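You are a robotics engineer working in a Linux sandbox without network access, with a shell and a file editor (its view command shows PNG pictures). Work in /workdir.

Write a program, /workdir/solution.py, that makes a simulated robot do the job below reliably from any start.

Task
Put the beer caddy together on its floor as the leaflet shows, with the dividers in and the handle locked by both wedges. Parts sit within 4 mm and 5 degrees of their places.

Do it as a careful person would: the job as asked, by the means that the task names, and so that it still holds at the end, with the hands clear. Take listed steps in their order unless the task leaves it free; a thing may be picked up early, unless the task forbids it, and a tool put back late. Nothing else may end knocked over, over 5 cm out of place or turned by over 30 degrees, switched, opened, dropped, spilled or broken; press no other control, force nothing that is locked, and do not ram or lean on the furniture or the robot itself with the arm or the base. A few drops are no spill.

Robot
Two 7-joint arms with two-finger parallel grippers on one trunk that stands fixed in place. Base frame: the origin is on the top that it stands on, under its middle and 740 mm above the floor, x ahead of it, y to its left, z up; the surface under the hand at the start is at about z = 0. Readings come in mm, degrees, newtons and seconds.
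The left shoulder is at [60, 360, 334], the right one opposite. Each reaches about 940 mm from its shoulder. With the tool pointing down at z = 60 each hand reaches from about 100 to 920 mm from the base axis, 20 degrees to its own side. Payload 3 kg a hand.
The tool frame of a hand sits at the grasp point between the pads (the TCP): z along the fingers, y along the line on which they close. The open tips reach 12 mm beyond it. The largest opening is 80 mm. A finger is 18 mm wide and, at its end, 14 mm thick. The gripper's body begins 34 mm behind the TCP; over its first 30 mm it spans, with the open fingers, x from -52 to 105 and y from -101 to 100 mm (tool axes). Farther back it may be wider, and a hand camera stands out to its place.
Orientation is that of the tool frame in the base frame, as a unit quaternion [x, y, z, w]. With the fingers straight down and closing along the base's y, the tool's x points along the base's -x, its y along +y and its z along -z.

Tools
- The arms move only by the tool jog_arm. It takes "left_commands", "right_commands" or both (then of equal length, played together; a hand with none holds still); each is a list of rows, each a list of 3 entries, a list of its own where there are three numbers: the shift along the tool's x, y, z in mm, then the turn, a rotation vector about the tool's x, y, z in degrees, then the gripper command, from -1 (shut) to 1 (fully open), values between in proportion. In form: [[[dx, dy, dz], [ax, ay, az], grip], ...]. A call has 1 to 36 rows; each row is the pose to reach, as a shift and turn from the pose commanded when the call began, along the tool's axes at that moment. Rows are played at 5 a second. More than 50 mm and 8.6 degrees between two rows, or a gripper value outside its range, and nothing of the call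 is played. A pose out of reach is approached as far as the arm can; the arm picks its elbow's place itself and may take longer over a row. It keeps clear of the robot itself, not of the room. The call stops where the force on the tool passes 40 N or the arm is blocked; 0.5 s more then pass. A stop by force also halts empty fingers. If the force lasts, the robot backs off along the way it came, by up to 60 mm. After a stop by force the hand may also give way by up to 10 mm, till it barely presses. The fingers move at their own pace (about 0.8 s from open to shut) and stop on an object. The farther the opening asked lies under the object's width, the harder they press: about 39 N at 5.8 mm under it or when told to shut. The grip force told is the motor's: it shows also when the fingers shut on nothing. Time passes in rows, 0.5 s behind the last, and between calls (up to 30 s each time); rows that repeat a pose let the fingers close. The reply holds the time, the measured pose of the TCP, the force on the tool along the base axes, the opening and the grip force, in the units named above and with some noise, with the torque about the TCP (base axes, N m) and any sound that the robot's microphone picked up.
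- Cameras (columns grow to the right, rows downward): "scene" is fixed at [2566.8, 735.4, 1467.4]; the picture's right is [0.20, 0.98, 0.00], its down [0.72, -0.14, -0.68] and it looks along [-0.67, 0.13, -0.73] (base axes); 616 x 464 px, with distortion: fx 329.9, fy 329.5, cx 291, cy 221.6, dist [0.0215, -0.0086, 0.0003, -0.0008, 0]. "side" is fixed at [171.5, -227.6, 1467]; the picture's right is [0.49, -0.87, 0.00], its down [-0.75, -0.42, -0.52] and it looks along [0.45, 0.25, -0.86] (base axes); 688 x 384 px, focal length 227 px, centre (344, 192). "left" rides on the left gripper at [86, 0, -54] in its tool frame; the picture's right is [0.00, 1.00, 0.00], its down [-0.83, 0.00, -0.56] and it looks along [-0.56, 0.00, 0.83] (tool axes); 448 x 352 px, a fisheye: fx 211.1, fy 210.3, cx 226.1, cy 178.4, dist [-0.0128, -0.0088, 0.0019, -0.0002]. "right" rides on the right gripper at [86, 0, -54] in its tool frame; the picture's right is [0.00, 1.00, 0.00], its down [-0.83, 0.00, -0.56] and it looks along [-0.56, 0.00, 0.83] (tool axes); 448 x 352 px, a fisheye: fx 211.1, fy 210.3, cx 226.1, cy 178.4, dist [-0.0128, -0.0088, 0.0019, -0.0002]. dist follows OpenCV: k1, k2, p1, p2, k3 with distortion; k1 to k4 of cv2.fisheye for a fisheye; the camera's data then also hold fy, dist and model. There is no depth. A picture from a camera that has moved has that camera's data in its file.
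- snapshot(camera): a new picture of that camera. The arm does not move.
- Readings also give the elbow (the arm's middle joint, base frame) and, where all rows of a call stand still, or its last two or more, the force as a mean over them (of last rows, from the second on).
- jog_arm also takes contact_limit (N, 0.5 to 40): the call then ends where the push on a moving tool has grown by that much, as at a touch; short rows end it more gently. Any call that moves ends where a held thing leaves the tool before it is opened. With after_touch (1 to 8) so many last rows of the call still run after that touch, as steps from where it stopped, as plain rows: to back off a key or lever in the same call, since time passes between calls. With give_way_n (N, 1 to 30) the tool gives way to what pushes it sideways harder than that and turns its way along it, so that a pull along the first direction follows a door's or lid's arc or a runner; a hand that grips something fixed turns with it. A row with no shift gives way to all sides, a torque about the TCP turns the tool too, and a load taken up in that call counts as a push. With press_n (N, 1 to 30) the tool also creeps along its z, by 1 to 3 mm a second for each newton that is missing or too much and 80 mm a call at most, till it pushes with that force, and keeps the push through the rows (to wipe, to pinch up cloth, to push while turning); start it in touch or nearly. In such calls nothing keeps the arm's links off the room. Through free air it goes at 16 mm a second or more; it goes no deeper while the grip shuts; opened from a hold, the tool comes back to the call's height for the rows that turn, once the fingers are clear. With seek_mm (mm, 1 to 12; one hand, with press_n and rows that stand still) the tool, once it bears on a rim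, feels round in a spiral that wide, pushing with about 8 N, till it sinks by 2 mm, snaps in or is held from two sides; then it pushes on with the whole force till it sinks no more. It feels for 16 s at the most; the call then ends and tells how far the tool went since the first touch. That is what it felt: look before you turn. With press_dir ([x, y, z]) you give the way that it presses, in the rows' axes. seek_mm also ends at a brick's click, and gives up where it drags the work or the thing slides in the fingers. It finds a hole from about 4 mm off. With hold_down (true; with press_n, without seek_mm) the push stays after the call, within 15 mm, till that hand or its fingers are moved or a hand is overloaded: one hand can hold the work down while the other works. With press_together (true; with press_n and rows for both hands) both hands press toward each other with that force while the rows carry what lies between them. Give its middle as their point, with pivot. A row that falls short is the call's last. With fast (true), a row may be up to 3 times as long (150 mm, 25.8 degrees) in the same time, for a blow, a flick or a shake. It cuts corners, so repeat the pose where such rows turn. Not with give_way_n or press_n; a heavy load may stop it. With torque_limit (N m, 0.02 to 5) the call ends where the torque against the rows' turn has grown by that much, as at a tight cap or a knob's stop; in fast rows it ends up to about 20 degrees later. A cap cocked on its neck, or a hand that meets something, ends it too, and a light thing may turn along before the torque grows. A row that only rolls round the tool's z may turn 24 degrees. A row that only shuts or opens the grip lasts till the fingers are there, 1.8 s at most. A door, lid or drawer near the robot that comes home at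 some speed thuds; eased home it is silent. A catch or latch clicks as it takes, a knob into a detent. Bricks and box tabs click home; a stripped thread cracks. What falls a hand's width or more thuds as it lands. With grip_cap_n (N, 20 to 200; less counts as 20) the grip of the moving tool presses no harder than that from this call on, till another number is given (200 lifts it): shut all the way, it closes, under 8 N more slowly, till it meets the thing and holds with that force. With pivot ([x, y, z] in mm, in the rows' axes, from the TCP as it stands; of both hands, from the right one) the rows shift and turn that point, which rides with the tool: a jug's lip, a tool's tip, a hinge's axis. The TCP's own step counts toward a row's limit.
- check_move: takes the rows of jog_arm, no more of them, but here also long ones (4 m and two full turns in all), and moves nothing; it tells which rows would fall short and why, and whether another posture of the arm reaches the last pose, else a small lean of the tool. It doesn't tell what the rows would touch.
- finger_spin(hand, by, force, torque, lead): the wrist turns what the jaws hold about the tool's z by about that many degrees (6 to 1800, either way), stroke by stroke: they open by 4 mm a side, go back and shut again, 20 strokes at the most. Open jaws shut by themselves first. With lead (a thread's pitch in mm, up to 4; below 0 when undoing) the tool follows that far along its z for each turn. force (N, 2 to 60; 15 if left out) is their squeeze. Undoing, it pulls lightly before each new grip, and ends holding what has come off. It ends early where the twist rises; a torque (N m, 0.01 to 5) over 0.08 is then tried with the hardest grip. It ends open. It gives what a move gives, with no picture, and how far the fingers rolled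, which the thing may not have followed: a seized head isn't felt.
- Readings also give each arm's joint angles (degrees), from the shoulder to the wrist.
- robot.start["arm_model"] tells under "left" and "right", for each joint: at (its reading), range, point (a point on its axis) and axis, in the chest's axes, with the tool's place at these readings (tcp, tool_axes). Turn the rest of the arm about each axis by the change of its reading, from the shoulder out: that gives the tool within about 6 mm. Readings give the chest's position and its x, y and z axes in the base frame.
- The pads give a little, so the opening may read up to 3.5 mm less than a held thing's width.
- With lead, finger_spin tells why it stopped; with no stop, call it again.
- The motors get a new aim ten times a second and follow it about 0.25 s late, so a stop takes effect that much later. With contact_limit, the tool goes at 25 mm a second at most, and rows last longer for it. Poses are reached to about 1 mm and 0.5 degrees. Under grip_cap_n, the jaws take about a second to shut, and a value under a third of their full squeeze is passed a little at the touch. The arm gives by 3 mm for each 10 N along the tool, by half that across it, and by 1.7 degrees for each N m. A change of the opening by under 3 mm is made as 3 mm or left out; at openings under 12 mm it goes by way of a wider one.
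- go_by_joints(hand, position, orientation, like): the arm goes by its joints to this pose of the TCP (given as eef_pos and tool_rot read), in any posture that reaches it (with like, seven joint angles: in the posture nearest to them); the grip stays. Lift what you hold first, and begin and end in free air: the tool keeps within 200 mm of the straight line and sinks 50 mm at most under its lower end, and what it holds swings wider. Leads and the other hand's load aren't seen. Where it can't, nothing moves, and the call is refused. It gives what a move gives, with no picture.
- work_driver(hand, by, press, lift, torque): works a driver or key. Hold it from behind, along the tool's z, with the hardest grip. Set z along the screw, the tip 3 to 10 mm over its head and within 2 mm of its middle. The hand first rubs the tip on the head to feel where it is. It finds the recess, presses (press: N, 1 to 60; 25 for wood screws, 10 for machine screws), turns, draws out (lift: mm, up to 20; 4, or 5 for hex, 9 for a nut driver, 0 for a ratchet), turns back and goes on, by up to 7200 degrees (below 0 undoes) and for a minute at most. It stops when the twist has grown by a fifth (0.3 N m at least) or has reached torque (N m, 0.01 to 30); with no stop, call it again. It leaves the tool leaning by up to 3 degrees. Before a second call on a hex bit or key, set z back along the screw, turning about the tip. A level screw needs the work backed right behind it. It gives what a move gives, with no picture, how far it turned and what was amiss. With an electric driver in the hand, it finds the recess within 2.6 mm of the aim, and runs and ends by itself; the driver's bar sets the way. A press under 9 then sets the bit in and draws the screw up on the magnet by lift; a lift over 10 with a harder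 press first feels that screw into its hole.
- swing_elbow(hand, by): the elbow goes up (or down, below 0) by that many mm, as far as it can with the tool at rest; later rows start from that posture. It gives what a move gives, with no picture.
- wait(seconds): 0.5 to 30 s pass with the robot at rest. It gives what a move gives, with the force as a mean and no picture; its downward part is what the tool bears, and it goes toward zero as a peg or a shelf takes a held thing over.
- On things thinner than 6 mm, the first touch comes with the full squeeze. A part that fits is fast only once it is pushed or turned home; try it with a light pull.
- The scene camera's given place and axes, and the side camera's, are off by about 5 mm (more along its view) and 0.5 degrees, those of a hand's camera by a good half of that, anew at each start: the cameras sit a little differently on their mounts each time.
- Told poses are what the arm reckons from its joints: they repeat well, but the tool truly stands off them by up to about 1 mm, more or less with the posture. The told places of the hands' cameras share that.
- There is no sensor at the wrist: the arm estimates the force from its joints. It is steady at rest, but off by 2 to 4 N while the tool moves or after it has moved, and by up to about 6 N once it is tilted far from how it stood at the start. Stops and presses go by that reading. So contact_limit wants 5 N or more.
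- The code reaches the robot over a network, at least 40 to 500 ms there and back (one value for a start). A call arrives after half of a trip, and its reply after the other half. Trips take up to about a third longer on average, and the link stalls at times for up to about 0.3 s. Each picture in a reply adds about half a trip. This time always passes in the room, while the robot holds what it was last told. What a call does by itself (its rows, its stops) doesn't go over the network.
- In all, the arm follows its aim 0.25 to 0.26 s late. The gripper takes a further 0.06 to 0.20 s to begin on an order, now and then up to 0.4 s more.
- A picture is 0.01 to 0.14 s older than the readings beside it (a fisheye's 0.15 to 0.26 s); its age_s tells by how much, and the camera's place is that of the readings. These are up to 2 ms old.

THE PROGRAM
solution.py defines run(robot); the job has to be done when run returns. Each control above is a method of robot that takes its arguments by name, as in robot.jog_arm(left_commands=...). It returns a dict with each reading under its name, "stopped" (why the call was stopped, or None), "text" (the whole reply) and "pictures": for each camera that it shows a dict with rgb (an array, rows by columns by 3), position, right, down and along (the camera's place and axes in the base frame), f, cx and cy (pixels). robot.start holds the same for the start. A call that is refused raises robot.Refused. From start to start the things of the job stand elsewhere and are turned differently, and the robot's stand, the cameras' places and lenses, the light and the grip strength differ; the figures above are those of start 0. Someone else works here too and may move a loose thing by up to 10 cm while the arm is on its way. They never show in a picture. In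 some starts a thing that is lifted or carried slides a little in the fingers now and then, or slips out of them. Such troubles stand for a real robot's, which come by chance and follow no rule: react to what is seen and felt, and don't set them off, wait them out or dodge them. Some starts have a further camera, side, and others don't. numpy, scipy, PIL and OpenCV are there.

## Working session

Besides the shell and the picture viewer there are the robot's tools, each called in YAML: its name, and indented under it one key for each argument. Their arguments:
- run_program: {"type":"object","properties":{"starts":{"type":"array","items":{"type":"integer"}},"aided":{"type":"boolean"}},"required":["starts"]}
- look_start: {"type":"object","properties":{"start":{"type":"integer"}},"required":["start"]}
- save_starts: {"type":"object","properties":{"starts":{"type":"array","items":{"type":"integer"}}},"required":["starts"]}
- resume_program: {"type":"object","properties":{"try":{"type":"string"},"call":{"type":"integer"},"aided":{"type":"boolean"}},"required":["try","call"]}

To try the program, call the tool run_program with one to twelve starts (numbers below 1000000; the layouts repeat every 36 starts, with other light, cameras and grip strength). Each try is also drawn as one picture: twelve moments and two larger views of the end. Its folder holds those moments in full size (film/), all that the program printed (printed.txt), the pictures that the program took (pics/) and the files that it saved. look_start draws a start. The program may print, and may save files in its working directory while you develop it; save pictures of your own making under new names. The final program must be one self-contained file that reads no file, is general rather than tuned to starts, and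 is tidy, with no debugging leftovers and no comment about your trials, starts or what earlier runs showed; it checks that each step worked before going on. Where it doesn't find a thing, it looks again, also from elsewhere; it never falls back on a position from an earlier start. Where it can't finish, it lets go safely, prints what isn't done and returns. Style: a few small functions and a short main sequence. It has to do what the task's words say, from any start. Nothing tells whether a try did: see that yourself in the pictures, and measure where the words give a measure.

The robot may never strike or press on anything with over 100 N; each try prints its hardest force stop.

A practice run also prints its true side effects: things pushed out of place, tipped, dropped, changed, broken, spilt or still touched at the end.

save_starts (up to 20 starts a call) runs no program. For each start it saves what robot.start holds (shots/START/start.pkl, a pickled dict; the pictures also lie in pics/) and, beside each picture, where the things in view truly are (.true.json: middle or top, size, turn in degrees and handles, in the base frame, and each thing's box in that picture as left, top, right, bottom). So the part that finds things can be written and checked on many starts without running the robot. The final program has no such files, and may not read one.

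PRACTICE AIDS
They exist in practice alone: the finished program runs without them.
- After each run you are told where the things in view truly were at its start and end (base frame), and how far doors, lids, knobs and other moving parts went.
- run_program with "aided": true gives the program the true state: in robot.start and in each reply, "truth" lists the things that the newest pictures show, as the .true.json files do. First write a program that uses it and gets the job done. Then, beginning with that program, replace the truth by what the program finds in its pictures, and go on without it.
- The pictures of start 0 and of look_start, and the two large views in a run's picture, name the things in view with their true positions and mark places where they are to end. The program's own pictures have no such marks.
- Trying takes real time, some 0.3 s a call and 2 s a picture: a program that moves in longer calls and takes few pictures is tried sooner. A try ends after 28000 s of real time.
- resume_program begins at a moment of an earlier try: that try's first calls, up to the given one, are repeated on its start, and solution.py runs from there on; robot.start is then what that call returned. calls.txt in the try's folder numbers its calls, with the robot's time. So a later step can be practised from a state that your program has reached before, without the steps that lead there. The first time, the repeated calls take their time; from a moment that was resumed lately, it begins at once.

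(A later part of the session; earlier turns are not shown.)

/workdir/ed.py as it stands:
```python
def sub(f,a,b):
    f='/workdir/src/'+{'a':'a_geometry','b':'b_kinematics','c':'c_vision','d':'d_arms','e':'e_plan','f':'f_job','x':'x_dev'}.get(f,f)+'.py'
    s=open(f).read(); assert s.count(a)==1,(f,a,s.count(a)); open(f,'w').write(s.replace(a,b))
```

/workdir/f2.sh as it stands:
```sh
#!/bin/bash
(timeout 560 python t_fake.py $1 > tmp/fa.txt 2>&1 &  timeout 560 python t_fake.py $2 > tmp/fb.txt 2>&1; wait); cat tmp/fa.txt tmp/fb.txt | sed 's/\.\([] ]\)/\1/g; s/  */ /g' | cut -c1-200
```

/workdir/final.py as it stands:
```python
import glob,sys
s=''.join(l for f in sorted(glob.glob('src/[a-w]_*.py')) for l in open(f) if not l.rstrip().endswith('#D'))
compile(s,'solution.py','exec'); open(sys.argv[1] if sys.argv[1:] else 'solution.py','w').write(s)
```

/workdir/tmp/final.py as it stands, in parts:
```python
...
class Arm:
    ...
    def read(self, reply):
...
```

```bash
cd /workdir && for d in runs/028*; do echo -n "${d#runs/} "; sed -n '/== step 11/,/== step 12/p' $d/printed.txt | grep -E "pick|width|Setback" | sed 's/\[[0-9., ]*\] //; s/moved.*//; s/force.*//' | tr '\n' ' ' | cut -c1-200; echo; done; cat t_fake.py; diff -r tmp/src_028 src
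```

```text
028_start66 [] pick left [549.6  30.0   9.5]  width 19.4  

028_start67 [0.34, 0.34, 0.34] Setback: the part is no longer where it was seen. [0.86, 0.86] [] pick left [632.2  22.8   8.8]  Setback: the fingers missed the part. [] pick left [632.0  21.5   8.9]  Setback: the

028_start68 [] pick left [549.9  29.8   9.3]  width 19.4  

028_start69 [] pick left [549.5  28.9   9.2]  width 19.5  

028_start70 [] pick left [549.5  29.7   9.4]  width 19.5  

028_start71 [] pick left [550.1  28.7   9.3]  width 19.4  

028_start72 [] pick left [549.3  30.5   9.7]  width 19.5  

028_start73 [] pick left [549.9  29.5   9.2]  width 19.8  

028_start74 [] pick left [550.1  29.4   9.8]  width 19.4  

028_start75 [] pick left [550.3  29.5   9.3]  width 19.6  

028_start76 [] pick left [549.8  29.1   9.8]  width 19.4  

028_start77 [] pick left [549.9  29.8  10.1]  width 19.3  

from fake import *
import dev,traceback,os
def desc(h):
    g=h.grasp; back=-g[:3,2]
    return f'{h.arm.side[0]} c{h.cost:.1f} u{g[0,3]:.0f} lean{np.degrees(np.arcsin(h.pose[:2,:3]@back)).round()} cam{(h.pose[:2,:3]@g[:3,0]).round()}'
dev.Arm.look=dev.Arm.settle=lambda s:None; dev.Job.check=lambda s,p,w:setattr(p.part,"pose",s.seat(p)) or 0; dev.settle_on=lambda b,p,*a:setattr(b,'pose',p[0]); _pr=Job.press; Job.press=lambda s,p:_pr(s,p) or True; dev.fit=lambda *a,**k:None; dev.support=lambda *a:1; dev.best_match=lambda sh,p,*a,**k:Body(sh,p[len(p)//2]); dev.Job.look_again=lambda s:None; dev.Job.measure=lambda *a,**k:None; dev.print=lambda *a,**k:print(*a) if a[0]=='TROUBLE' else None
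Job.retry=lambda s,a,*d:a(*d)
right_way_round=bettered=lambda b,*a:b
_p,_i=Job.pick,Job.insert
def pick(s,h): print('   pick',h.part.place[:2],desc(h),end=' | '); return _p(s,h)
def ins(s,h,st): print('put',desc(h),end=' | '); return _i(s,h,st)
Job.pick,Job.insert=pick,ins
_f=Arm.face
def face(s,pose,target,*a,**k):
    _f(s,pose,target,*a,**k); d=(s.tool@CAMERA_IN_TOOL)[:3,3]-pose[:3]@(*target,1); print(f'eye {norm(d):.0f} az{np.degrees(np.arctan2(d[1],d[0])):.0f} sl{np.degrees(np.arccos(unit(d)[2])):.0f}',end=' | ')
Arm.face=face
_r=Arm.route
def route(s,g,m=25):
    r=_r(s,g,m)
    if not len(r) and m==25: print('noroute',end=' ')
    if 0: Q=np.array([s.joints,g]); print('\n   noroute',s.side,s.room(Q),Q.round().tolist(),s.chain.forward(Q)[0][:,:3,3].round().tolist())
    return r
Arm.route=route
_t=Arm.travel
def trav(s,g,*a):
    try: _t(s,g,*a)
    except Trouble:
        Q=np.array([s.joints,g]); print('\n   room',s.room(Q),len(s.stations(Q)),Q.round(),s.chain.forward(Q)[0][:,:3,3].round(),'other',s.other.tool[:3,3].round()); raise
Arm.travel=trav
for n in map(int,sys.argv[1:]):
    R=Fake(n); J=Job(R); J.scene+=true_bodies(truth(n)); J.floor=[b for b in J.scene if b.shape is FLOOR][0]; J.built.append(J.floor)
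    if not any(b.shape is LEAFLET for b in J.scene): J.scene.append(Body(LEAFLET,frame(598,J.floor.place[1]-247,138,rx=30.2)))
    print('=====',n)
    for a in J.arms: a.move(frame(z=max(450-a.aim[2,3],0))@a.aim,stride=40)
    J.right.park(); J.left.park()
    for k,st in [(-1,LAY_READY)]+list(enumerate(STEPS)):
        if 'NOSLAT' in os.environ and st.shape is SLAT:
            p=next(b for b in J.scene if b.shape is SLAT and b not in J.built); p.pose=J.floor.pose@st.goals[0]; J.built.append(p); continue
        t0=time.time(); print(k,st.name,end='')
        try: J.mount(st)
        except Trouble as e:
            print('\n   TROUBLE',e,[f.name for f in traceback.extract_tb(e.__traceback__)][2:])
            p=next((a.load for a in J.arms if a.load),None) or next((b for b in J.scene if b.shape is st.shape and b not in J.built and len(J.built)<k+2),None)
            for a in J.arms: a.load=None; a.ahead=[]
            if p and k>=0: J.homes[p]=p.pose=J.floor.pose@st.goals[0]; J.built.append(p)
            for a in J.arms: a.read(R.put(a.side,a.chain.postures(frame(380,a.chain.shoulder[1],470,rx=180,rz=180)[None])[1][0])); a.aim=a.tool; a.fingers(80)
        print(f'{time.time()-t0:.0f}s robot {R.t:.0f}',flush=True)
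diff -r tmp/src_028/c_vision.py src/c_vision.py
214c214,215
<         self.views, self.area, self.grid = views, (np.abs(grid[..., :2]) < reach).all(2), grid + (*centre[:2], 0)
---
>         self.area, self.grid = (np.abs(grid[..., :2]) < reach).all(2), grid + (*centre[:2], 0)
>         self.views, self.layers = views, {}
216d216
<     @cache
219,224c219,226
<         points, votes = self.grid + (0, 0, level * self.CELL), 0
<         for view in self.views:
<             pixels = view.project(points)
<             near = [view.at(off, pixels) * norm(points - view.camera[:3, 3]) < self.CELL for off in view.off_wood]
<             votes += np.select([near[dark], near[0]], [1, -1.2], -3.5) * ~view.at(self.blind[view], pixels)
<         return np.sign(votes).astype(np.int8)
---
>         if (level, dark) not in self.layers:
>             points, votes = self.grid + (0, 0, level * self.CELL), 0
>             for view in self.views:
>                 pixels = view.project(points)
>                 near = [view.at(off, pixels) * norm(points - view.camera[:3, 3]) < self.CELL for off in view.off_wood]
>                 votes += np.select([near[dark], near[0]], [1, -1.2], -3.5) * ~view.at(self.blind[view], pixels)
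>             self.layers[level, dark] = np.sign(votes).astype(np.int8)
>         return self.layers[level, dark]
258c260
<     return [FLIP, *frame(y=(4, -4)), *(frame(z=(4, -4)) if shape is SLAT else ())]
---
>     return [*(frame(z=(0, 4, -4)) if shape is SLAT else [FLIP]), *frame(y=(4, -4))]
297a300,308
> 
> 
> def bettered(body, poses, views, scene, spread):
>     """The body, or one fitted from those poses that the pictures bear out clearly better."""
>     return best_match(body.shape, poses, views, scene, spread, least=support(body, views, scene) + 0.1) or body
> 
> 
> def right_way_round(body, views, scene, spread):
>     return body if body.shape.alike(FLIP) else bettered(body, body.pose @ FLIP[None], views, scene, spread)
diff -r tmp/src_028/e_plan.py src/e_plan.py
44,45c44,45
< FALLEN = grasps([(x, z, z / 4 + abs(x) / 60) for x in both(0, 35, 65, 96) for z in (5, 9, 12)],
<                 both(0, 15, 30, 45), stance=frame(rx=90))
---
> FALLEN = grasps([(x, z, abs(z - 3) / 4 + abs(x) / 60) for x in both(0, 35, 65, 97) for z in (0, 5, 9, 12)],
>                 both(0, 15, 30, 45, 55), both(0, 12, 24), stance=frame(rx=90))
diff -r tmp/src_028/f_job.py src/f_job.py
39a40
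> WEDGE_PLAY = (1.5, 0.5, 0.5, 0.5, 3, 0.5)
87c88
<         self.scene, self.built, self.homes, self.floor, self.source = [], [], {}, None, None
---
>         self.scene, self.built, self.misses, self.homes, self.floor, self.source = [], [], [], {}, None, None
89c90
<         self.left.other, self.right.other, self.last_shove = self.right, self.left, SHORT_SHOVE
---
>         self.left.other, self.right.other = self.right, self.left
160c161
<         self.search(views, KIT)
---
>         self.search(views, [shape for shape in KIT if shape is not WEDGE])
173c174
<         """The best hold for picking up a part for the step."""
---
>         """The best hold for picking up a part for the step, rather not where the fingers have missed before."""
178,180c179,182
<         picks = (holds(arm, part, part.pose, choice=FALLEN if part.fallen else None)
<                  for part, arm in product(parts, self.arms))
<         for pick in best(sum(picks, [])):
---
>         picks = (pick._replace(cost=pick.cost + 6 * sum(apart(miss, pick.pose @ pick.grasp)[0] < 30 for miss in self.misses))
>                  for part, arm in product(parts, self.arms)
>                  for pick in holds(arm, part, part.pose, choice=FALLEN if part.fallen else None))
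>         for pick in best(picks):
194,196c196,198
<         seen = best_match(part.shape, part.pose[None], views, others, spread, [FLIP], -1)
<         share = support(seen, views, others)
<         seen = best_match(part.shape, part.pose @ frame(y=y, rz=yaw), views, others, spread, [FLIP], share + 0.1) or seen
---
>         seen = best_match(part.shape, part.pose[None], views, others, spread, least=-1)
>         seen = bettered(seen, part.pose @ frame(y=y, rz=yaw), views, others, spread)
>         seen = right_way_round(seen, views, others, spread)
208c210,211
<         arm.grip = inv(squared(inv(self.source) @ arm.aim))
---
>         on_its_side = part.shape is HANDLE and arm.width < 2 * HANDLE.half + 0.4
>         arm.grip = inv(squared(inv(self.source) @ arm.aim)) @ frame(rx=90 * on_its_side)
222a226
>         self.misses.append(tool)
249c253
<         slid, flips = Body(part.shape, part.pose), [FLIP] if part.shape is WEDGE else []
---
>         slid = Body(part.shape, part.pose)
252c256
<         if (share := support(slid, views, others)) < 0.7:
---
>         if support(slid, views, others) < 0.7:
256c260,261
<             slid = best_match(part.shape, arm.tool @ grips, views, others, play, flips, share + 0.1) or slid
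---
>             slid = bettered(slid, arm.tool @ grips, views, others, play)
>             slid = slid if doubt else right_way_round(slid, views, others, play)
447a453,459
>     def askew(self, wedge, views):
>         """By how many mm or degrees a wedge is off its place."""
>         (x, tilt), others = combinations(range(-4, 5), range(-9, 4, 2)), set(self.scene) - {wedge}
>         seen = best_match(WEDGE, wedge.pose @ frame(x, ry=tilt), views, others, WEDGE_PLAY, frame(ry=(3, -3)), 0.35)
>         print('\nwedge', seen and (to_step(wedge.pose, seen.pose), round(support(seen, views, others), 2)), np.array(self.sways()))  #D
>         return max(apart(wedge.pose, seen.pose)) if seen else np.inf
> 
450,459c462,471
<         for wedge, depth in zip(self.built[-2:] * 2, (LONG_SHOVE, LONG_SHOVE, self.last_shove)):
<             self.shove(wedge, depth)
<         views, (x, tilt) = self.view_ends(WEDGE_SIDE), combinations(range(-4, 5), range(-9, 4, 2))
<         for wedge, remedy in zip(self.built[-2:], (0.6, -0.6)):
<             seen = best_match(WEDGE, wedge.pose @ frame(x, ry=tilt), views, set(self.scene) - {wedge},
<                               (1.5, 0.5, 0.5, 0.5, 3, 0.5), frame(ry=(3, -3)), 0.35)
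<             print('\nwedge', seen and (to_step(wedge.pose, seen.pose), round(support(seen, views, set(self.scene) - {wedge}), 2)), np.array(self.sways()))  #D
<             if not seen or max(apart(wedge.pose, seen.pose)) > 3.3 + self.left.failures / 5:
<                 self.last_shove += remedy * bool(seen)
<                 raise Trouble("a wedge does not stand straight")
---
>         wedges, last = self.built[-2:], SHORT_SHOVE
>         for slack in (3.3, 3.6, 4):
>             for wedge, depth in zip(wedges * 2, (LONG_SHOVE, LONG_SHOVE, last)):
>                 self.shove(wedge, depth)
>             views = self.view_ends(WEDGE_SIDE)
>             first, second = (self.askew(wedge, views) for wedge in wedges)
>             if max(first, second) < slack:
>                 return
>             last += 0.5 if first > second else -0.5
>         raise Trouble("a wedge does not stand straight")
463c475
<         for failures in range(5):
---
>         for failures in range(7):
```

```bash
cd /workdir && sed -i 's/^right_way_round=bettered=/dev.right_way_round=dev.bettered=/; s/t0=time.time(); print(k,st.name/R.held=19.4 if st.shape is HANDLE else 9; t0=time.time(); print(k,st.name/' t_fake.py && NOSLAT=1 ./f2.sh 6 14 | grep -E "^(11|12|13|-1|=|.*TROUBLE)" | cut -c1-170; python final.py; python - <<'E'
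import ast,builtins
src=open('/workdir/solution.py').read(); t=ast.parse(src)
used={n.id for n in ast.walk(t) if isinstance(n,ast.Name) and isinstance(n.ctx,ast.Load)}|{n.attr for n in ast.walk(t) if isinstance(n,ast.Attribute) and isinstance(n.ctx,ast.Load)}
defs={n.name for n in ast.walk(t) if isinstance(n,(ast.FunctionDef,ast.ClassDef))}|{n.id for n in ast.walk(t) if isinstance(n,ast.Name) and isinstance(n.ctx,ast.Store)}|{a.asname or a.name for n in ast.walk(t) if isinstance(n,(ast.Import,ast.ImportFrom)) for a in n.names}|{n.attr for n in ast.walk(t) if isinstance(n,ast.Attribute) and isinstance(n.ctx,ast.Store)}|{n.arg for n in ast.walk(t) if isinstance(n,ast.arg)}
print('unused',defs-used); print('undefined',{n.id for n in ast.walk(t) if isinstance(n,ast.Name)}-defs-set(dir(builtins))); print(max(map(len,src.split('\n'))))
E
```

```text
===== 6
-1 handle pick [569 -6] l c4.2 u-20 lean[-0 0] cam[1 0] | eye 300 az-70 sl55 | put l c0.4 u-20 lean[0 0] cam[-1 0] | 7s robot 34
11 handle pick [550 29] l c8.9 u-129 lean[-0 0] cam[1 0] | eye 240 az-40 sl65 | put l c2.0 u-129 lean[0 0] cam[1 0] | eye 200 az-100 sl65 | 3s robot 270
12 wedgeeye 190 az125 sl55 | eye 190 az-55 sl55 | pick [ 390 -285] l c1.0 u0 lean[-0 -8] cam[0 1] | eye 285 az-120 sl65 | put l c0.3 u-0 lean[ 0 -8] cam[0 1] | 4s robot 3
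13 wedgeeye 190 az125 sl55 | eye 190 az-55 sl55 | pick [ 730 -285] r c1.6 u0 lean[ 0 -0] cam[-0 -1] | eye 190 az80 sl80 | put r c0.3 u0 lean[-0 0] cam[ 0 -1] | 1s robot 3
===== 14
-1 handle pick [554 -26] l c4.2 u-20 lean[-0 0] cam[1 0] | eye 300 az-70 sl55 | put l c0.4 u-20 lean[0 0] cam[-1 0] | 9s robot 35
11 handle pick [550 29] l c8.9 u-129 lean[-0 0] cam[1 0] | eye 240 az-40 sl65 | put l c2.0 u-129 lean[0 0] cam[ 1 -0] | eye 200 az-100 sl65 | 6s robot 266
12 wedgeeye 190 az125 sl55 | eye 190 az-55 sl55 | pick [ 390 -285] l c1.0 u0 lean[-0 -8] cam[0 1] | eye 285 az-120 sl65 | put l c0.3 u-0 lean[ 0 -8] cam[0 1] | 7s robot 3
13 wedgeeye 190 az125 sl55 | eye 190 az-55 sl55 | pick [ 730 -285] r c1.7 u0 lean[-0 -8] cam[0 1] | eye 285 az80 sl65 | put r c0.5 u0 lean[-0 -8] cam[-0 1] | 2s robot 361
unused {'_', 'force', 'run', '__init__'}
undefined {'trouble'}
125
```

```bash
cd /workdir && python - <<'E'
from ed import sub
sub('d','''_contact_force"])
''','''_contact_force"])  #D
''')
E
grep -h -A2 "== step \(-1\|11\) handle" runs/02[0-9]*/printed.txt | grep ^width | awk '{print $2}' | sort -n | uniq -c | tr '\n' ';'; python final.py; grep -c "force" solution.py; python -c "import solution; print('ok')"; cp -r src tmp/src_030; cp solution.py tmp/final_030.py
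```

```text
      2 19.2;      6 19.3;     34 19.4;     33 19.5;     30 19.6;      4 19.7;      3 19.8;0
ok
```

run_program:
  starts: [78,79,80,81,82,83,84,85,86,87,88,89]

```text
start 78: the program ran to its end; ended at 1658 s after 787 calls; force stops 0; side effects: none; picture: runs/030_start78/film.png
truly, at the start (base frame, mm): end panel middle [850.0, -300.0, 145.0], turned 90.0 degrees; side slat middle [820.0, -110.0, 23.0], turned -90.0 degrees; side slat middle [782.0, -110.0, 23.0], turned -90.0 degrees; side slat middle [744.0, -110.0, 23.0], turned -90.0 degrees; short divider middle [875.0, -130.0, 49.0], turned -90.0 degrees; walnut wedge middle [730.0, -285.0, 36.0], turned 0.0 degrees; end panel middle [270.0, -300.0, 145.0], turned 90.0 degrees; side slat middle [376.0, -110.0, 23.0], turned -90.0 degrees; side slat middle [338.0, -110.0, 23.0], turned -90.0 degrees; side slat middle [300.0, -110.0, 23.0], turned -90.0 degrees; short divider middle [921.0, -130.0, 49.0], turned -90.0 degrees; walnut wedge middle [390.0, -285.0, 36.0], turned -180.0 degrees; long divider middle [225.0, -120.0, 52.0], turned -90.0 degrees; handle bar middle [569.0, -6.0, 9.0], turned -170.0 degrees; caddy leaflet middle [531.0, -448.0, 133.0], turned 180.0 degrees; caddy floor middle [560.0, -165.0, 9.0], turned 180.0 degrees
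truly, at the end (base frame, mm): end panel middle [668.0, -165.0, 143.0], turned 180.0 degrees; side slat middle [560.0, -93.0, 75.0], turned 180.0 degrees; side slat middle [559.0, -236.0, 113.0], turned 0.0 degrees; side slat middle [559.0, -236.0, 75.0], turned 0.0 degrees; short divider middle [594.0, -165.0, 63.0], turned -90.0 degrees; walnut wedge middle [685.0, -165.0, 262.0], turned 0.0 degrees; end panel middle [452.0, -164.0, 143.0], turned 0.0 degrees; side slat middle [559.0, -93.0, 37.0], turned 180.0 degrees; side slat middle [559.0, -236.0, 37.0], turned 180.0 degrees; side slat middle [560.0, -93.0, 113.0], turned 180.0 degrees; short divider middle [525.0, -165.0, 63.0], turned -90.0 degrees; walnut wedge middle [434.0, -164.0, 262.0], turned 180.0 degrees; long divider middle [560.0, -165.0, 60.0], turned 0.0 degrees; handle bar middle [559.0, -165.0, 252.0], turned 0.0 degrees

start 79: the program ran to its end; ended at 1509 s after 891 calls; force stops 0; side effects: none; picture: runs/030_start79/film.png
truly, at the start (base frame, mm): end panel middle [850.0, -300.0, 145.0], turned 90.0 degrees; side slat middle [820.0, -110.0, 23.0], turned -90.0 degrees; side slat middle [781.0, -73.0, 19.0], turned -91.0 degrees; side slat middle [744.0, -110.0, 23.0], turned -90.0 degrees; short divider middle [875.0, -130.0, 49.0], turned -90.0 degrees; walnut wedge middle [730.0, -285.0, 36.0], turned 0.0 degrees; end panel middle [270.0, -300.0, 145.0], turned 90.0 degrees; side slat middle [376.0, -110.0, 23.0], turned -90.0 degrees; side slat middle [338.0, -110.0, 23.0], turned -90.0 degrees; side slat middle [300.0, -110.0, 23.0], turned -90.0 degrees; short divider middle [921.0, -130.0, 49.0], turned -90.0 degrees; walnut wedge middle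 [390.0, -285.0, 36.0], turned -180.0 degrees; long divider middle [225.0, -120.0, 52.0], turned -90.0 degrees; handle bar middle [573.0, -19.0, 9.0], turned 173.0 degrees; caddy leaflet middle [533.0, -442.0, 133.0], turned -177.0 degrees; caddy floor middle [560.0, -165.0, 9.0], turned 180.0 degrees
truly, at the end (base frame, mm): end panel middle [668.0, -165.0, 143.0], turned 180.0 degrees; side slat middle [559.0, -236.0, 113.0], turned 0.0 degrees; side slat middle [560.0, -94.0, 75.0], turned 180.0 degrees; side slat middle [559.0, -237.0, 75.0], turned 0.0 degrees; short divider middle [594.0, -165.0, 63.0], turned -90.0 degrees; walnut wedge middle [685.0, -166.0, 262.0], turned 0.0 degrees; end panel middle [452.0, -164.0, 143.0], turned 0.0 degrees; side slat middle [559.0, -94.0, 37.0], turned 180.0 degrees; side slat middle [559.0, -236.0, 37.0], turned 180.0 degrees; side slat middle [560.0, -93.0, 113.0], turned 180.0 degrees; short divider middle [526.0, -165.0, 63.0], turned -90.0 degrees; walnut wedge middle [435.0, -164.0, 263.0], turned 180.0 degrees; long divider middle [560.0, -165.0, 60.0], turned 0.0 degrees; handle bar middle [559.0, -165.0, 252.0], turned 180.0 degrees
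Setback: the part does not go in.

start 80: the program ran to its end; ended at 1481 s after 783 calls; force stops 0; side effects: none; picture: runs/030_start80/film.png
truly, at the start (base frame, mm): end panel middle [850.0, -300.0, 145.0], turned 90.0 degrees; side slat middle [820.0, -110.0, 23.0], turned -90.0 degrees; side slat middle [782.0, -110.0, 23.0], turned -90.0 degrees; side slat middle [744.0, -110.0, 23.0], turned -90.0 degrees; short divider middle [875.0, -130.0, 49.0], turned -90.0 degrees; walnut wedge middle [730.0, -285.0, 36.0], turned 0.0 degrees; end panel middle [270.0, -300.0, 145.0], turned 90.0 degrees; side slat middle [376.0, -110.0, 23.0], turned -90.0 degrees; side slat middle [338.0, -110.0, 23.0], turned -90.0 degrees; side slat middle [300.0, -110.0, 23.0], turned -90.0 degrees; short divider middle [921.0, -130.0, 49.0], turned -90.0 degrees; walnut wedge middle [390.0, -285.0, 36.0], turned -180.0 degrees; long divider middle [225.0, -120.0, 52.0], turned -90.0 degrees; handle bar middle [566.0, -51.0, 9.0], turned 179.0 degrees; caddy leaflet middle [584.0, -443.0, 133.0], turned 180.0 degrees; caddy floor middle [560.0, -165.0, 9.0], turned 180.0 degrees
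truly, at the end (base frame, mm): end panel middle [668.0, -165.0, 143.0], turned 180.0 degrees; side slat middle [559.0, -93.0, 75.0], turned 180.0 degrees; side slat middle [559.0, -237.0, 113.0], turned 0.0 degrees; side slat middle [559.0, -237.0, 75.0], turned 0.0 degrees; short divider middle [595.0, -165.0, 63.0], turned -90.0 degrees; walnut wedge middle [685.0, -165.0, 262.0], turned 0.0 degrees; end panel middle [452.0, -165.0, 143.0], turned 0.0 degrees; side slat middle [559.0, -93.0, 37.0], turned 180.0 degrees; side slat middle [559.0, -236.0, 37.0], turned 180.0 degrees; side slat middle [559.0, -93.0, 113.0], turned 180.0 degrees; short divider middle [526.0, -165.0, 63.0], turned -90.0 degrees; walnut wedge middle [435.0, -165.0, 262.0], turned 180.0 degrees; long divider middle [561.0, -165.0, 60.0], turned 0.0 degrees; handle bar middle [559.0, -165.0, 252.0], turned 0.0 degrees

start 81: the program ran to its end; ended at 1433 s after 803 calls; force stops 0; side effects: none; picture: runs/030_start81/film.png
truly, at the start (base frame, mm): end panel middle [850.0, -300.0, 145.0], turned 90.0 degrees; side slat middle [820.0, -110.0, 23.0], turned -90.0 degrees; side slat middle [782.0, -110.0, 23.0], turned -90.0 degrees; side slat middle [744.0, -110.0, 23.0], turned -90.0 degrees; short divider middle [875.0, -130.0, 49.0], turned -90.0 degrees; walnut wedge middle [730.0, -285.0, 36.0], turned 0.0 degrees; end panel middle [270.0, -300.0, 145.0], turned 90.0 degrees; side slat middle [376.0, -110.0, 23.0], turned -90.0 degrees; side slat middle [338.0, -110.0, 23.0], turned -90.0 degrees; side slat middle [300.0, -110.0, 23.0], turned -90.0 degrees; short divider middle [921.0, -130.0, 49.0], turned -90.0 degrees; walnut wedge middle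 [390.0, -285.0, 36.0], turned -180.0 degrees; long divider middle [225.0, -120.0, 52.0], turned -90.0 degrees; handle bar middle [573.0, -8.0, 9.0], turned 170.0 degrees; caddy leaflet middle [613.0, -436.0, 133.0], turned -176.0 degrees; caddy floor middle [560.0, -165.0, 9.0], turned 180.0 degrees
truly, at the end (base frame, mm): end panel middle [668.0, -165.0, 143.0], turned 180.0 degrees; side slat middle [560.0, -93.0, 75.0], turned 180.0 degrees; side slat middle [559.0, -237.0, 113.0], turned 180.0 degrees; side slat middle [559.0, -237.0, 75.0], turned 0.0 degrees; short divider middle [595.0, -165.0, 63.0], turned -90.0 degrees; walnut wedge middle [685.0, -165.0, 262.0], turned 0.0 degrees; end panel middle [452.0, -165.0, 143.0], turned 0.0 degrees; side slat middle [559.0, -94.0, 37.0], turned 180.0 degrees; side slat middle [559.0, -237.0, 37.0], turned 180.0 degrees; side slat middle [560.0, -93.0, 113.0], turned 180.0 degrees; short divider middle [527.0, -166.0, 63.0], turned -90.0 degrees; walnut wedge middle [435.0, -165.0, 262.0], turned 180.0 degrees; long divider middle [561.0, -165.0, 60.0], turned 180.0 degrees; handle bar middle [559.0, -165.0, 252.0], turned -180.0 degrees

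start 82: the program ran to its end; ended at 1681 s after 799 calls; force stops 0; side effects: none; picture: runs/030_start82/film.png
truly, at the start (base frame, mm): end panel middle [850.0, -300.0, 145.0], turned 90.0 degrees; side slat middle [820.0, -110.0, 23.0], turned -90.0 degrees; side slat middle [782.0, -110.0, 23.0], turned -90.0 degrees; side slat middle [744.0, -110.0, 23.0], turned -90.0 degrees; short divider middle [875.0, -130.0, 49.0], turned -90.0 degrees; walnut wedge middle [730.0, -285.0, 36.0], turned 0.0 degrees; end panel middle [270.0, -300.0, 145.0], turned 90.0 degrees; side slat middle [376.0, -110.0, 23.0], turned -90.0 degrees; side slat middle [338.0, -110.0, 23.0], turned -90.0 degrees; side slat middle [267.0, -149.0, 19.0], turned -97.0 degrees; short divider middle [921.0, -130.0, 49.0], turned -90.0 degrees; walnut wedge middle [389.0, -285.0, 36.0], turned 180.0 degrees; long divider middle [225.0, -120.0, 52.0], turned -90.0 degrees; handle bar middle [574.0, 21.0, 9.0], turned 179.0 degrees; caddy leaflet middle [542.0, -428.0, 133.0], turned 179.0 degrees; caddy floor middle [560.0, -165.0, 9.0], turned 180.0 degrees
truly, at the end (base frame, mm): end panel middle [668.0, -166.0, 143.0], turned 180.0 degrees; side slat middle [560.0, -94.0, 75.0], turned 180.0 degrees; side slat middle [559.0, -237.0, 113.0], turned 0.0 degrees; side slat middle [559.0, -237.0, 75.0], turned 0.0 degrees; short divider middle [595.0, -165.0, 63.0], turned -90.0 degrees; walnut wedge middle [685.0, -166.0, 262.0], turned 0.0 degrees; end panel middle [452.0, -164.0, 143.0], turned 0.0 degrees; side slat middle [559.0, -93.0, 37.0], turned 180.0 degrees; side slat middle [559.0, -236.0, 37.0], turned 180.0 degrees; side slat middle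 [560.0, -94.0, 113.0], turned 180.0 degrees; short divider middle [526.0, -165.0, 63.0], turned -90.0 degrees; walnut wedge middle [435.0, -164.0, 262.0], turned 180.0 degrees; long divider middle [560.0, -165.0, 60.0], turned 0.0 degrees; handle bar middle [559.0, -165.0, 252.0], turned 0.0 degrees

start 83: the program ran to its end; ended at 1377 s after 837 calls; force stops 0; side effects: none; picture: runs/030_start83/film.png
truly, at the start (base frame, mm): end panel middle [850.0, -300.0, 145.0], turned 90.0 degrees; side slat middle [820.0, -110.0, 23.0], turned -90.0 degrees; side slat middle [782.0, -110.0, 23.0], turned -90.0 degrees; side slat middle [744.0, -110.0, 23.0], turned -90.0 degrees; short divider middle [875.0, -130.0, 49.0], turned -90.0 degrees; walnut wedge middle [730.0, -285.0, 36.0], turned 0.0 degrees; end panel middle [270.0, -300.0, 145.0], turned 90.0 degrees; side slat middle [376.0, -110.0, 23.0], turned -90.0 degrees; side slat middle [338.0, -110.0, 23.0], turned -90.0 degrees; side slat middle [300.0, -110.0, 23.0], turned -90.0 degrees; short divider middle [921.0, -130.0, 49.0], turned -90.0 degrees; walnut wedge middle [390.0, -285.0, 36.0], turned -180.0 degrees; long divider middle [225.0, -120.0, 52.0], turned -90.0 degrees; handle bar middle [580.0, -14.0, 9.0], turned 171.0 degrees; caddy leaflet middle [500.0, -430.0, 133.0], turned -177.0 degrees; caddy floor middle [560.0, -165.0, 9.0], turned 180.0 degrees
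truly, at the end (base frame, mm): end panel middle [668.0, -165.0, 143.0], turned 180.0 degrees; side slat middle [560.0, -93.0, 75.0], turned 180.0 degrees; side slat middle [559.0, -236.0, 113.0], turned 180.0 degrees; side slat middle [559.0, -236.0, 75.0], turned 0.0 degrees; short divider middle [594.0, -165.0, 63.0], turned -90.0 degrees; walnut wedge middle [685.0, -165.0, 262.0], turned 0.0 degrees; end panel middle [452.0, -164.0, 143.0], turned 0.0 degrees; side slat middle [559.0, -93.0, 37.0], turned 180.0 degrees; side slat middle [559.0, -236.0, 37.0], turned 180.0 degrees; side slat middle [560.0, -93.0, 113.0], turned 180.0 degrees; short divider middle [526.0, -164.0, 63.0], turned -90.0 degrees; walnut wedge middle [434.0, -164.0, 262.0], turned 180.0 degrees; long divider middle [560.0, -165.0, 60.0], turned 180.0 degrees; handle bar middle [559.0, -165.0, 252.0], turned 0.0 degrees
Setback: the fingers missed the part.

start 84: the program ran to its end; ended at 2208 s after 1300 calls; force stops 0; side effects: none; picture: runs/030_start84/film.png
truly, at the start (base frame, mm): end panel middle [850.0, -300.0, 145.0], turned 90.0 degrees; side slat middle [820.0, -110.0, 23.0], turned -90.0 degrees; side slat middle [782.0, -110.0, 23.0], turned -90.0 degrees; side slat middle [744.0, -110.0, 23.0], turned -90.0 degrees; short divider middle [875.0, -130.0, 49.0], turned -90.0 degrees; walnut wedge middle [730.0, -285.0, 36.0], turned 0.0 degrees; end panel middle [270.0, -300.0, 145.0], turned 90.0 degrees; side slat middle [376.0, -110.0, 23.0], turned -90.0 degrees; side slat middle [338.0, -110.0, 23.0], turned -90.0 degrees; side slat middle [300.0, -110.0, 23.0], turned -90.0 degrees; short divider middle [921.0, -130.0, 49.0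], turned -90.0 degrees; walnut wedge middle [390.0, -285.0, 36.0], turned -180.0 degrees; long divider middle [225.0, -120.0, 52.0], turned -90.0 degrees; handle bar middle [374.0, 32.0, 9.0], turned -1.0 degrees; caddy leaflet middle [634.0, -433.0, 133.0], turned -177.0 degrees; caddy floor middle [560.0, -165.0, 9.0], turned 180.0 degrees
truly, at the end (base frame, mm): end panel middle [668.0, -165.0, 143.0], turned -180.0 degrees; side slat middle [559.0, -94.0, 75.0], turned -180.0 degrees; side slat middle [559.0, -237.0, 113.0], turned 0.0 degrees; side slat middle [559.0, -237.0, 75.0], turned 0.0 degrees; short divider middle [594.0, -165.0, 63.0], turned -90.0 degrees; walnut wedge middle [685.0, -165.0, 262.0], turned 0.0 degrees; end panel middle [452.0, -165.0, 143.0], turned 0.0 degrees; side slat middle [559.0, -94.0, 37.0], turned -180.0 degrees; side slat middle [559.0, -237.0, 37.0], turned -180.0 degrees; side slat middle [559.0, -93.0, 113.0], turned -180.0 degrees; short divider middle [526.0, -165.0, 63.0], turned -90.0 degrees; walnut wedge middle [435.0, -166.0, 262.0], turned -180.0 degrees; long divider middle [560.0, -165.0, 60.0], turned 0.0 degrees; handle bar middle [559.0, -165.0, 252.0], turned -180.0 degrees
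Setback: the part slipped out of the fingers.
Setback: the part does not go in.
Setback: the part does not go in.
Setback: the part does not go in.
Setback: the part does not go in.
Setback: the part does not go in.

start 85: the program ran to its end; ended at 1448 s after 791 calls; force stops 0; side effects: none; picture: runs/030_start85/film.png
truly, at the start (base frame, mm): end panel middle [850.0, -300.0, 145.0], turned 90.0 degrees; side slat middle [820.0, -110.0, 23.0], turned -90.0 degrees; side slat middle [782.0, -110.0, 23.0], turned -90.0 degrees; side slat middle [744.0, -110.0, 23.0], turned -90.0 degrees; short divider middle [875.0, -130.0, 49.0], turned -90.0 degrees; walnut wedge middle [730.0, -285.0, 36.0], turned 0.0 degrees; end panel middle [270.0, -300.0, 145.0], turned 90.0 degrees; side slat middle [376.0, -110.0, 23.0], turned -90.0 degrees; side slat middle [338.0, -110.0, 23.0], turned -90.0 degrees; side slat middle [285.0, -147.0, 19.0], turned -100.0 degrees; short divider middle [921.0, -130.0, 49.0], turned -90.0 degrees; walnut wedge middle [390.0, -285.0, 36.0], turned -180.0 degrees; long divider middle [225.0, -120.0, 52.0], turned -90.0 degrees; handle bar middle [542.0, -48.0, 9.0], turned -177.0 degrees; caddy leaflet middle [664.0, -427.0, 133.0], turned 178.0 degrees; caddy floor middle [560.0, -165.0, 9.0], turned 180.0 degrees
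truly, at the end (base frame, mm): end panel middle [668.0, -165.0, 143.0], turned 180.0 degrees; side slat middle [559.0, -93.0, 75.0], turned 180.0 degrees; side slat middle [559.0, -237.0, 113.0], turned 180.0 degrees; side slat middle [559.0, -237.0, 75.0], turned 0.0 degrees; short divider middle [595.0, -165.0, 63.0], turned -90.0 degrees; walnut wedge middle [685.0, -165.0, 263.0], turned 0.0 degrees; end panel middle [452.0, -165.0, 143.0], turned 0.0 degrees; side slat middle [559.0, -93.0, 37.0], turned 180.0 degrees; side slat middle [559.0, -237.0, 37.0], turned 180.0 degrees; side slat middle [559.0, -93.0, 113.0], turned 180.0 degrees; short divider middle [527.0, -164.0, 63.0], turned -90.0 degrees; walnut wedge middle [435.0, -165.0, 263.0], turned 180.0 degrees; long divider middle [561.0, -165.0, 60.0], turned 0.0 degrees; handle bar middle [559.0, -165.0, 252.0], turned 0.0 degrees

start 86: the program ran to its end; ended at 1566 s after 788 calls; force stops 0; side effects: none; picture: runs/030_start86/film.png
truly, at the start (base frame, mm): end panel middle [850.0, -300.0, 145.0], turned 90.0 degrees; side slat middle [820.0, -110.0, 23.0], turned -90.0 degrees; side slat middle [782.0, -110.0, 23.0], turned -90.0 degrees; side slat middle [744.0, -110.0, 23.0], turned -90.0 degrees; short divider middle [875.0, -130.0, 49.0], turned -90.0 degrees; walnut wedge middle [730.0, -285.0, 36.0], turned 0.0 degrees; end panel middle [270.0, -300.0, 145.0], turned 90.0 degrees; side slat middle [376.0, -110.0, 23.0], turned -90.0 degrees; side slat middle [338.0, -110.0, 23.0], turned -90.0 degrees; side slat middle [300.0, -110.0, 23.0], turned -90.0 degrees; short divider middle [921.0, -130.0, 49.0], turned -90.0 degrees; walnut wedge middle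 [390.0, -285.0, 36.0], turned -180.0 degrees; long divider middle [225.0, -120.0, 52.0], turned -90.0 degrees; handle bar middle [554.0, -26.0, 9.0], turned -175.0 degrees; caddy leaflet middle [548.0, -440.0, 133.0], turned -178.0 degrees; caddy floor middle [560.0, -165.0, 9.0], turned 180.0 degrees
truly, at the end (base frame, mm): end panel middle [668.0, -165.0, 143.0], turned 180.0 degrees; side slat middle [560.0, -93.0, 75.0], turned 180.0 degrees; side slat middle [559.0, -236.0, 113.0], turned 0.0 degrees; side slat middle [559.0, -237.0, 75.0], turned 0.0 degrees; short divider middle [595.0, -165.0, 63.0], turned -90.0 degrees; walnut wedge middle [685.0, -165.0, 262.0], turned 0.0 degrees; end panel middle [452.0, -164.0, 143.0], turned 0.0 degrees; side slat middle [560.0, -94.0, 37.0], turned 180.0 degrees; side slat middle [559.0, -237.0, 37.0], turned 180.0 degrees; side slat middle [560.0, -93.0, 113.0], turned 180.0 degrees; short divider middle [527.0, -166.0, 63.0], turned -90.0 degrees; walnut wedge middle [435.0, -164.0, 262.0], turned 180.0 degrees; long divider middle [561.0, -165.0, 60.0], turned 0.0 degrees; handle bar middle [559.0, -165.0, 252.0], turned 180.0 degrees

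start 87: the program ran to its end; ended at 1571 s after 827 calls; force stops 0; side effects: none; picture: runs/030_start87/film.png
truly, at the start (base frame, mm): end panel middle [850.0, -300.0, 145.0], turned 90.0 degrees; side slat middle [820.0, -110.0, 23.0], turned -90.0 degrees; side slat middle [782.0, -110.0, 23.0], turned -90.0 degrees; side slat middle [744.0, -110.0, 23.0], turned -90.0 degrees; short divider middle [875.0, -130.0, 49.0], turned -90.0 degrees; walnut wedge middle [730.0, -285.0, 36.0], turned 0.0 degrees; end panel middle [270.0, -300.0, 145.0], turned 90.0 degrees; side slat middle [376.0, -110.0, 23.0], turned -90.0 degrees; side slat middle [338.0, -110.0, 23.0], turned -90.0 degrees; side slat middle [276.0, -147.0, 19.0], turned -94.0 degrees; short divider middle [921.0, -130.0, 49.0], turned -90.0 degrees; walnut wedge middle [390.0, -285.0, 36.0], turned -180.0 degrees; long divider middle [225.0, -120.0, 52.0], turned -90.0 degrees; handle bar middle [572.0, -25.0, 9.0], turned 12.0 degrees; caddy leaflet middle [537.0, -425.0, 133.0], turned -178.0 degrees; caddy floor middle [560.0, -165.0, 9.0], turned 180.0 degrees
truly, at the end (base frame, mm): end panel middle [668.0, -165.0, 143.0], turned 180.0 degrees; side slat middle [560.0, -93.0, 113.0], turned 180.0 degrees; side slat middle [560.0, -236.0, 113.0], turned 0.0 degrees; side slat middle [559.0, -236.0, 75.0], turned 0.0 degrees; short divider middle [595.0, -165.0, 63.0], turned -90.0 degrees; walnut wedge middle [685.0, -165.0, 262.0], turned 0.0 degrees; end panel middle [452.0, -165.0, 143.0], turned 0.0 degrees; side slat middle [559.0, -93.0, 37.0], turned 180.0 degrees; side slat middle [559.0, -236.0, 37.0], turned 180.0 degrees; side slat middle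 [560.0, -93.0, 75.0], turned 180.0 degrees; short divider middle [527.0, -165.0, 63.0], turned -90.0 degrees; walnut wedge middle [435.0, -164.0, 262.0], turned 180.0 degrees; long divider middle [561.0, -165.0, 60.0], turned 0.0 degrees; handle bar middle [559.0, -165.0, 252.0], turned 180.0 degrees

start 88: the program ran to its end; ended at 1403 s after 822 calls; force stops 0; side effects: none; picture: runs/030_start88/film.png
truly, at the start (base frame, mm): end panel middle [850.0, -300.0, 145.0], turned 90.0 degrees; side slat middle [820.0, -110.0, 23.0], turned -90.0 degrees; side slat middle [782.0, -110.0, 23.0], turned -90.0 degrees; side slat middle [744.0, -110.0, 23.0], turned -90.0 degrees; short divider middle [875.0, -130.0, 49.0], turned -90.0 degrees; walnut wedge middle [730.0, -285.0, 36.0], turned 0.0 degrees; end panel middle [270.0, -300.0, 145.0], turned 90.0 degrees; side slat middle [376.0, -110.0, 23.0], turned -90.0 degrees; side slat middle [338.0, -110.0, 23.0], turned -90.0 degrees; side slat middle [300.0, -110.0, 23.0], turned -90.0 degrees; short divider middle [921.0, -130.0, 49.0], turned -90.0 degrees; walnut wedge middle [390.0, -285.0, 36.0], turned -180.0 degrees; long divider middle [225.0, -120.0, 52.0], turned -90.0 degrees; handle bar middle [779.0, 29.0, 9.0], turned 177.0 degrees; caddy leaflet middle [558.0, -435.0, 133.0], turned -179.0 degrees; caddy floor middle [560.0, -165.0, 9.0], turned 180.0 degrees
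truly, at the end (base frame, mm): end panel middle [668.0, -165.0, 143.0], turned 180.0 degrees; side slat middle [560.0, -93.0, 75.0], turned 180.0 degrees; side slat middle [560.0, -236.0, 113.0], turned 0.0 degrees; side slat middle [560.0, -237.0, 75.0], turned 0.0 degrees; short divider middle [594.0, -165.0, 63.0], turned -90.0 degrees; walnut wedge middle [685.0, -166.0, 262.0], turned 0.0 degrees; end panel middle [452.0, -165.0, 143.0], turned 0.0 degrees; side slat middle [559.0, -93.0, 37.0], turned 180.0 degrees; side slat middle [559.0, -237.0, 37.0], turned 180.0 degrees; side slat middle [560.0, -93.0, 113.0], turned 180.0 degrees; short divider middle [526.0, -165.0, 63.0], turned -90.0 degrees; walnut wedge middle [435.0, -165.0, 262.0], turned 180.0 degrees; long divider middle [560.0, -165.0, 60.0], turned 0.0 degrees; handle bar middle [559.0, -165.0, 252.0], turned 0.0 degrees

start 89: the program ran to its end; ended at 1453 s after 836 calls; force stops 0; side effects: none; picture: runs/030_start89/film.png
truly, at the start (base frame, mm): end panel middle [850.0, -300.0, 145.0], turned 90.0 degrees; side slat middle [820.0, -110.0, 23.0], turned -90.0 degrees; side slat middle [782.0, -110.0, 23.0], turned -90.0 degrees; side slat middle [744.0, -110.0, 23.0], turned -90.0 degrees; short divider middle [875.0, -130.0, 49.0], turned -90.0 degrees; walnut wedge middle [730.0, -285.0, 36.0], turned 0.0 degrees; end panel middle [270.0, -300.0, 145.0], turned 90.0 degrees; side slat middle [376.0, -110.0, 23.0], turned -90.0 degrees; side slat middle [338.0, -110.0, 23.0], turned -90.0 degrees; side slat middle [300.0, -110.0, 23.0], turned -90.0 degrees; short divider middle [921.0, -130.0, 49.0], turned -90.0 degrees; walnut wedge middle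 [390.0, -285.0, 36.0], turned -180.0 degrees; long divider middle [225.0, -120.0, 52.0], turned -90.0 degrees; handle bar middle [510.0, 23.0, 9.0], turned -180.0 degrees; caddy leaflet middle [471.0, -437.0, 133.0], turned 176.0 degrees; caddy floor middle [560.0, -165.0, 9.0], turned 180.0 degrees
truly, at the end (base frame, mm): end panel middle [668.0, -165.0, 143.0], turned 180.0 degrees; side slat middle [559.0, -93.0, 75.0], turned 180.0 degrees; side slat middle [559.0, -237.0, 113.0], turned 0.0 degrees; side slat middle [559.0, -237.0, 75.0], turned 0.0 degrees; short divider middle [594.0, -166.0, 63.0], turned -90.0 degrees; walnut wedge middle [685.0, -166.0, 262.0], turned 0.0 degrees; end panel middle [452.0, -165.0, 143.0], turned 0.0 degrees; side slat middle [559.0, -93.0, 37.0], turned 180.0 degrees; side slat middle [559.0, -237.0, 37.0], turned 180.0 degrees; side slat middle [559.0, -94.0, 113.0], turned 180.0 degrees; short divider middle [526.0, -165.0, 63.0], turned -90.0 degrees; walnut wedge middle [435.0, -165.0, 262.0], turned 180.0 degrees; long divider middle [560.0, -165.0, 60.0], turned 0.0 degrees; handle bar middle [559.0, -166.0, 252.0], turned 180.0 degrees
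Setback: the part slipped out of the fingers.
```

```bash
cd /workdir; ls runs/030_start78/pics | tail -4; cat runs/030_start78/pics/$(ls runs/030_start78/pics | grep json | tail -1); echo; tail -5 runs/030_start78/calls.txt | cut -c1-200; python - <<'E'
import cv2,glob,numpy as np
T=[]
for s in range(78,90):
    for f in sorted(glob.glob(f'/workdir/runs/030_start{s}/pics/*.png'),key=lambda f:int(f.split('/')[-1].split('_')[0]))[-2:]:
        im=cv2.imread(f)[98:258,146:306]; im=cv2.resize(im,(256,256),interpolation=cv2.INTER_CUBIC); cv2.putText(im,f'{s} {f.split("_")[-1][0]}',(4,18),0,.6,(0,255,0),2); T.append(im)
cv2.imwrite('/workdir/tmp/ends30.png',np.vstack([np.hstack(T[k:k+6]) for k in range(0,24,6)]))
E
```

```text
842_left.json
842_left.png
843_right.json
843_right.png
{"position": [713.3, -322.9, 322.0], "right": [-0.9852, -0.1715, -0.0004], "down": [-0.0587, 0.3354, 0.9402], "along": [-0.161, 0.9263, -0.3405], "f": 211.1, "cx": 226.1, "cy": 178.4, "fy": 210.3, "dist": [-0.0128, -0.0088, 0.0019, -0.0002], "model": "fisheye", "age_s": 0.212}
777 1650.9 s go_by_joints
778 1652.8 s jog_arm
779 1654.0 s jog_arm
780 1657.0 s go_by_joints
781 1658.1 s jog_arm
```

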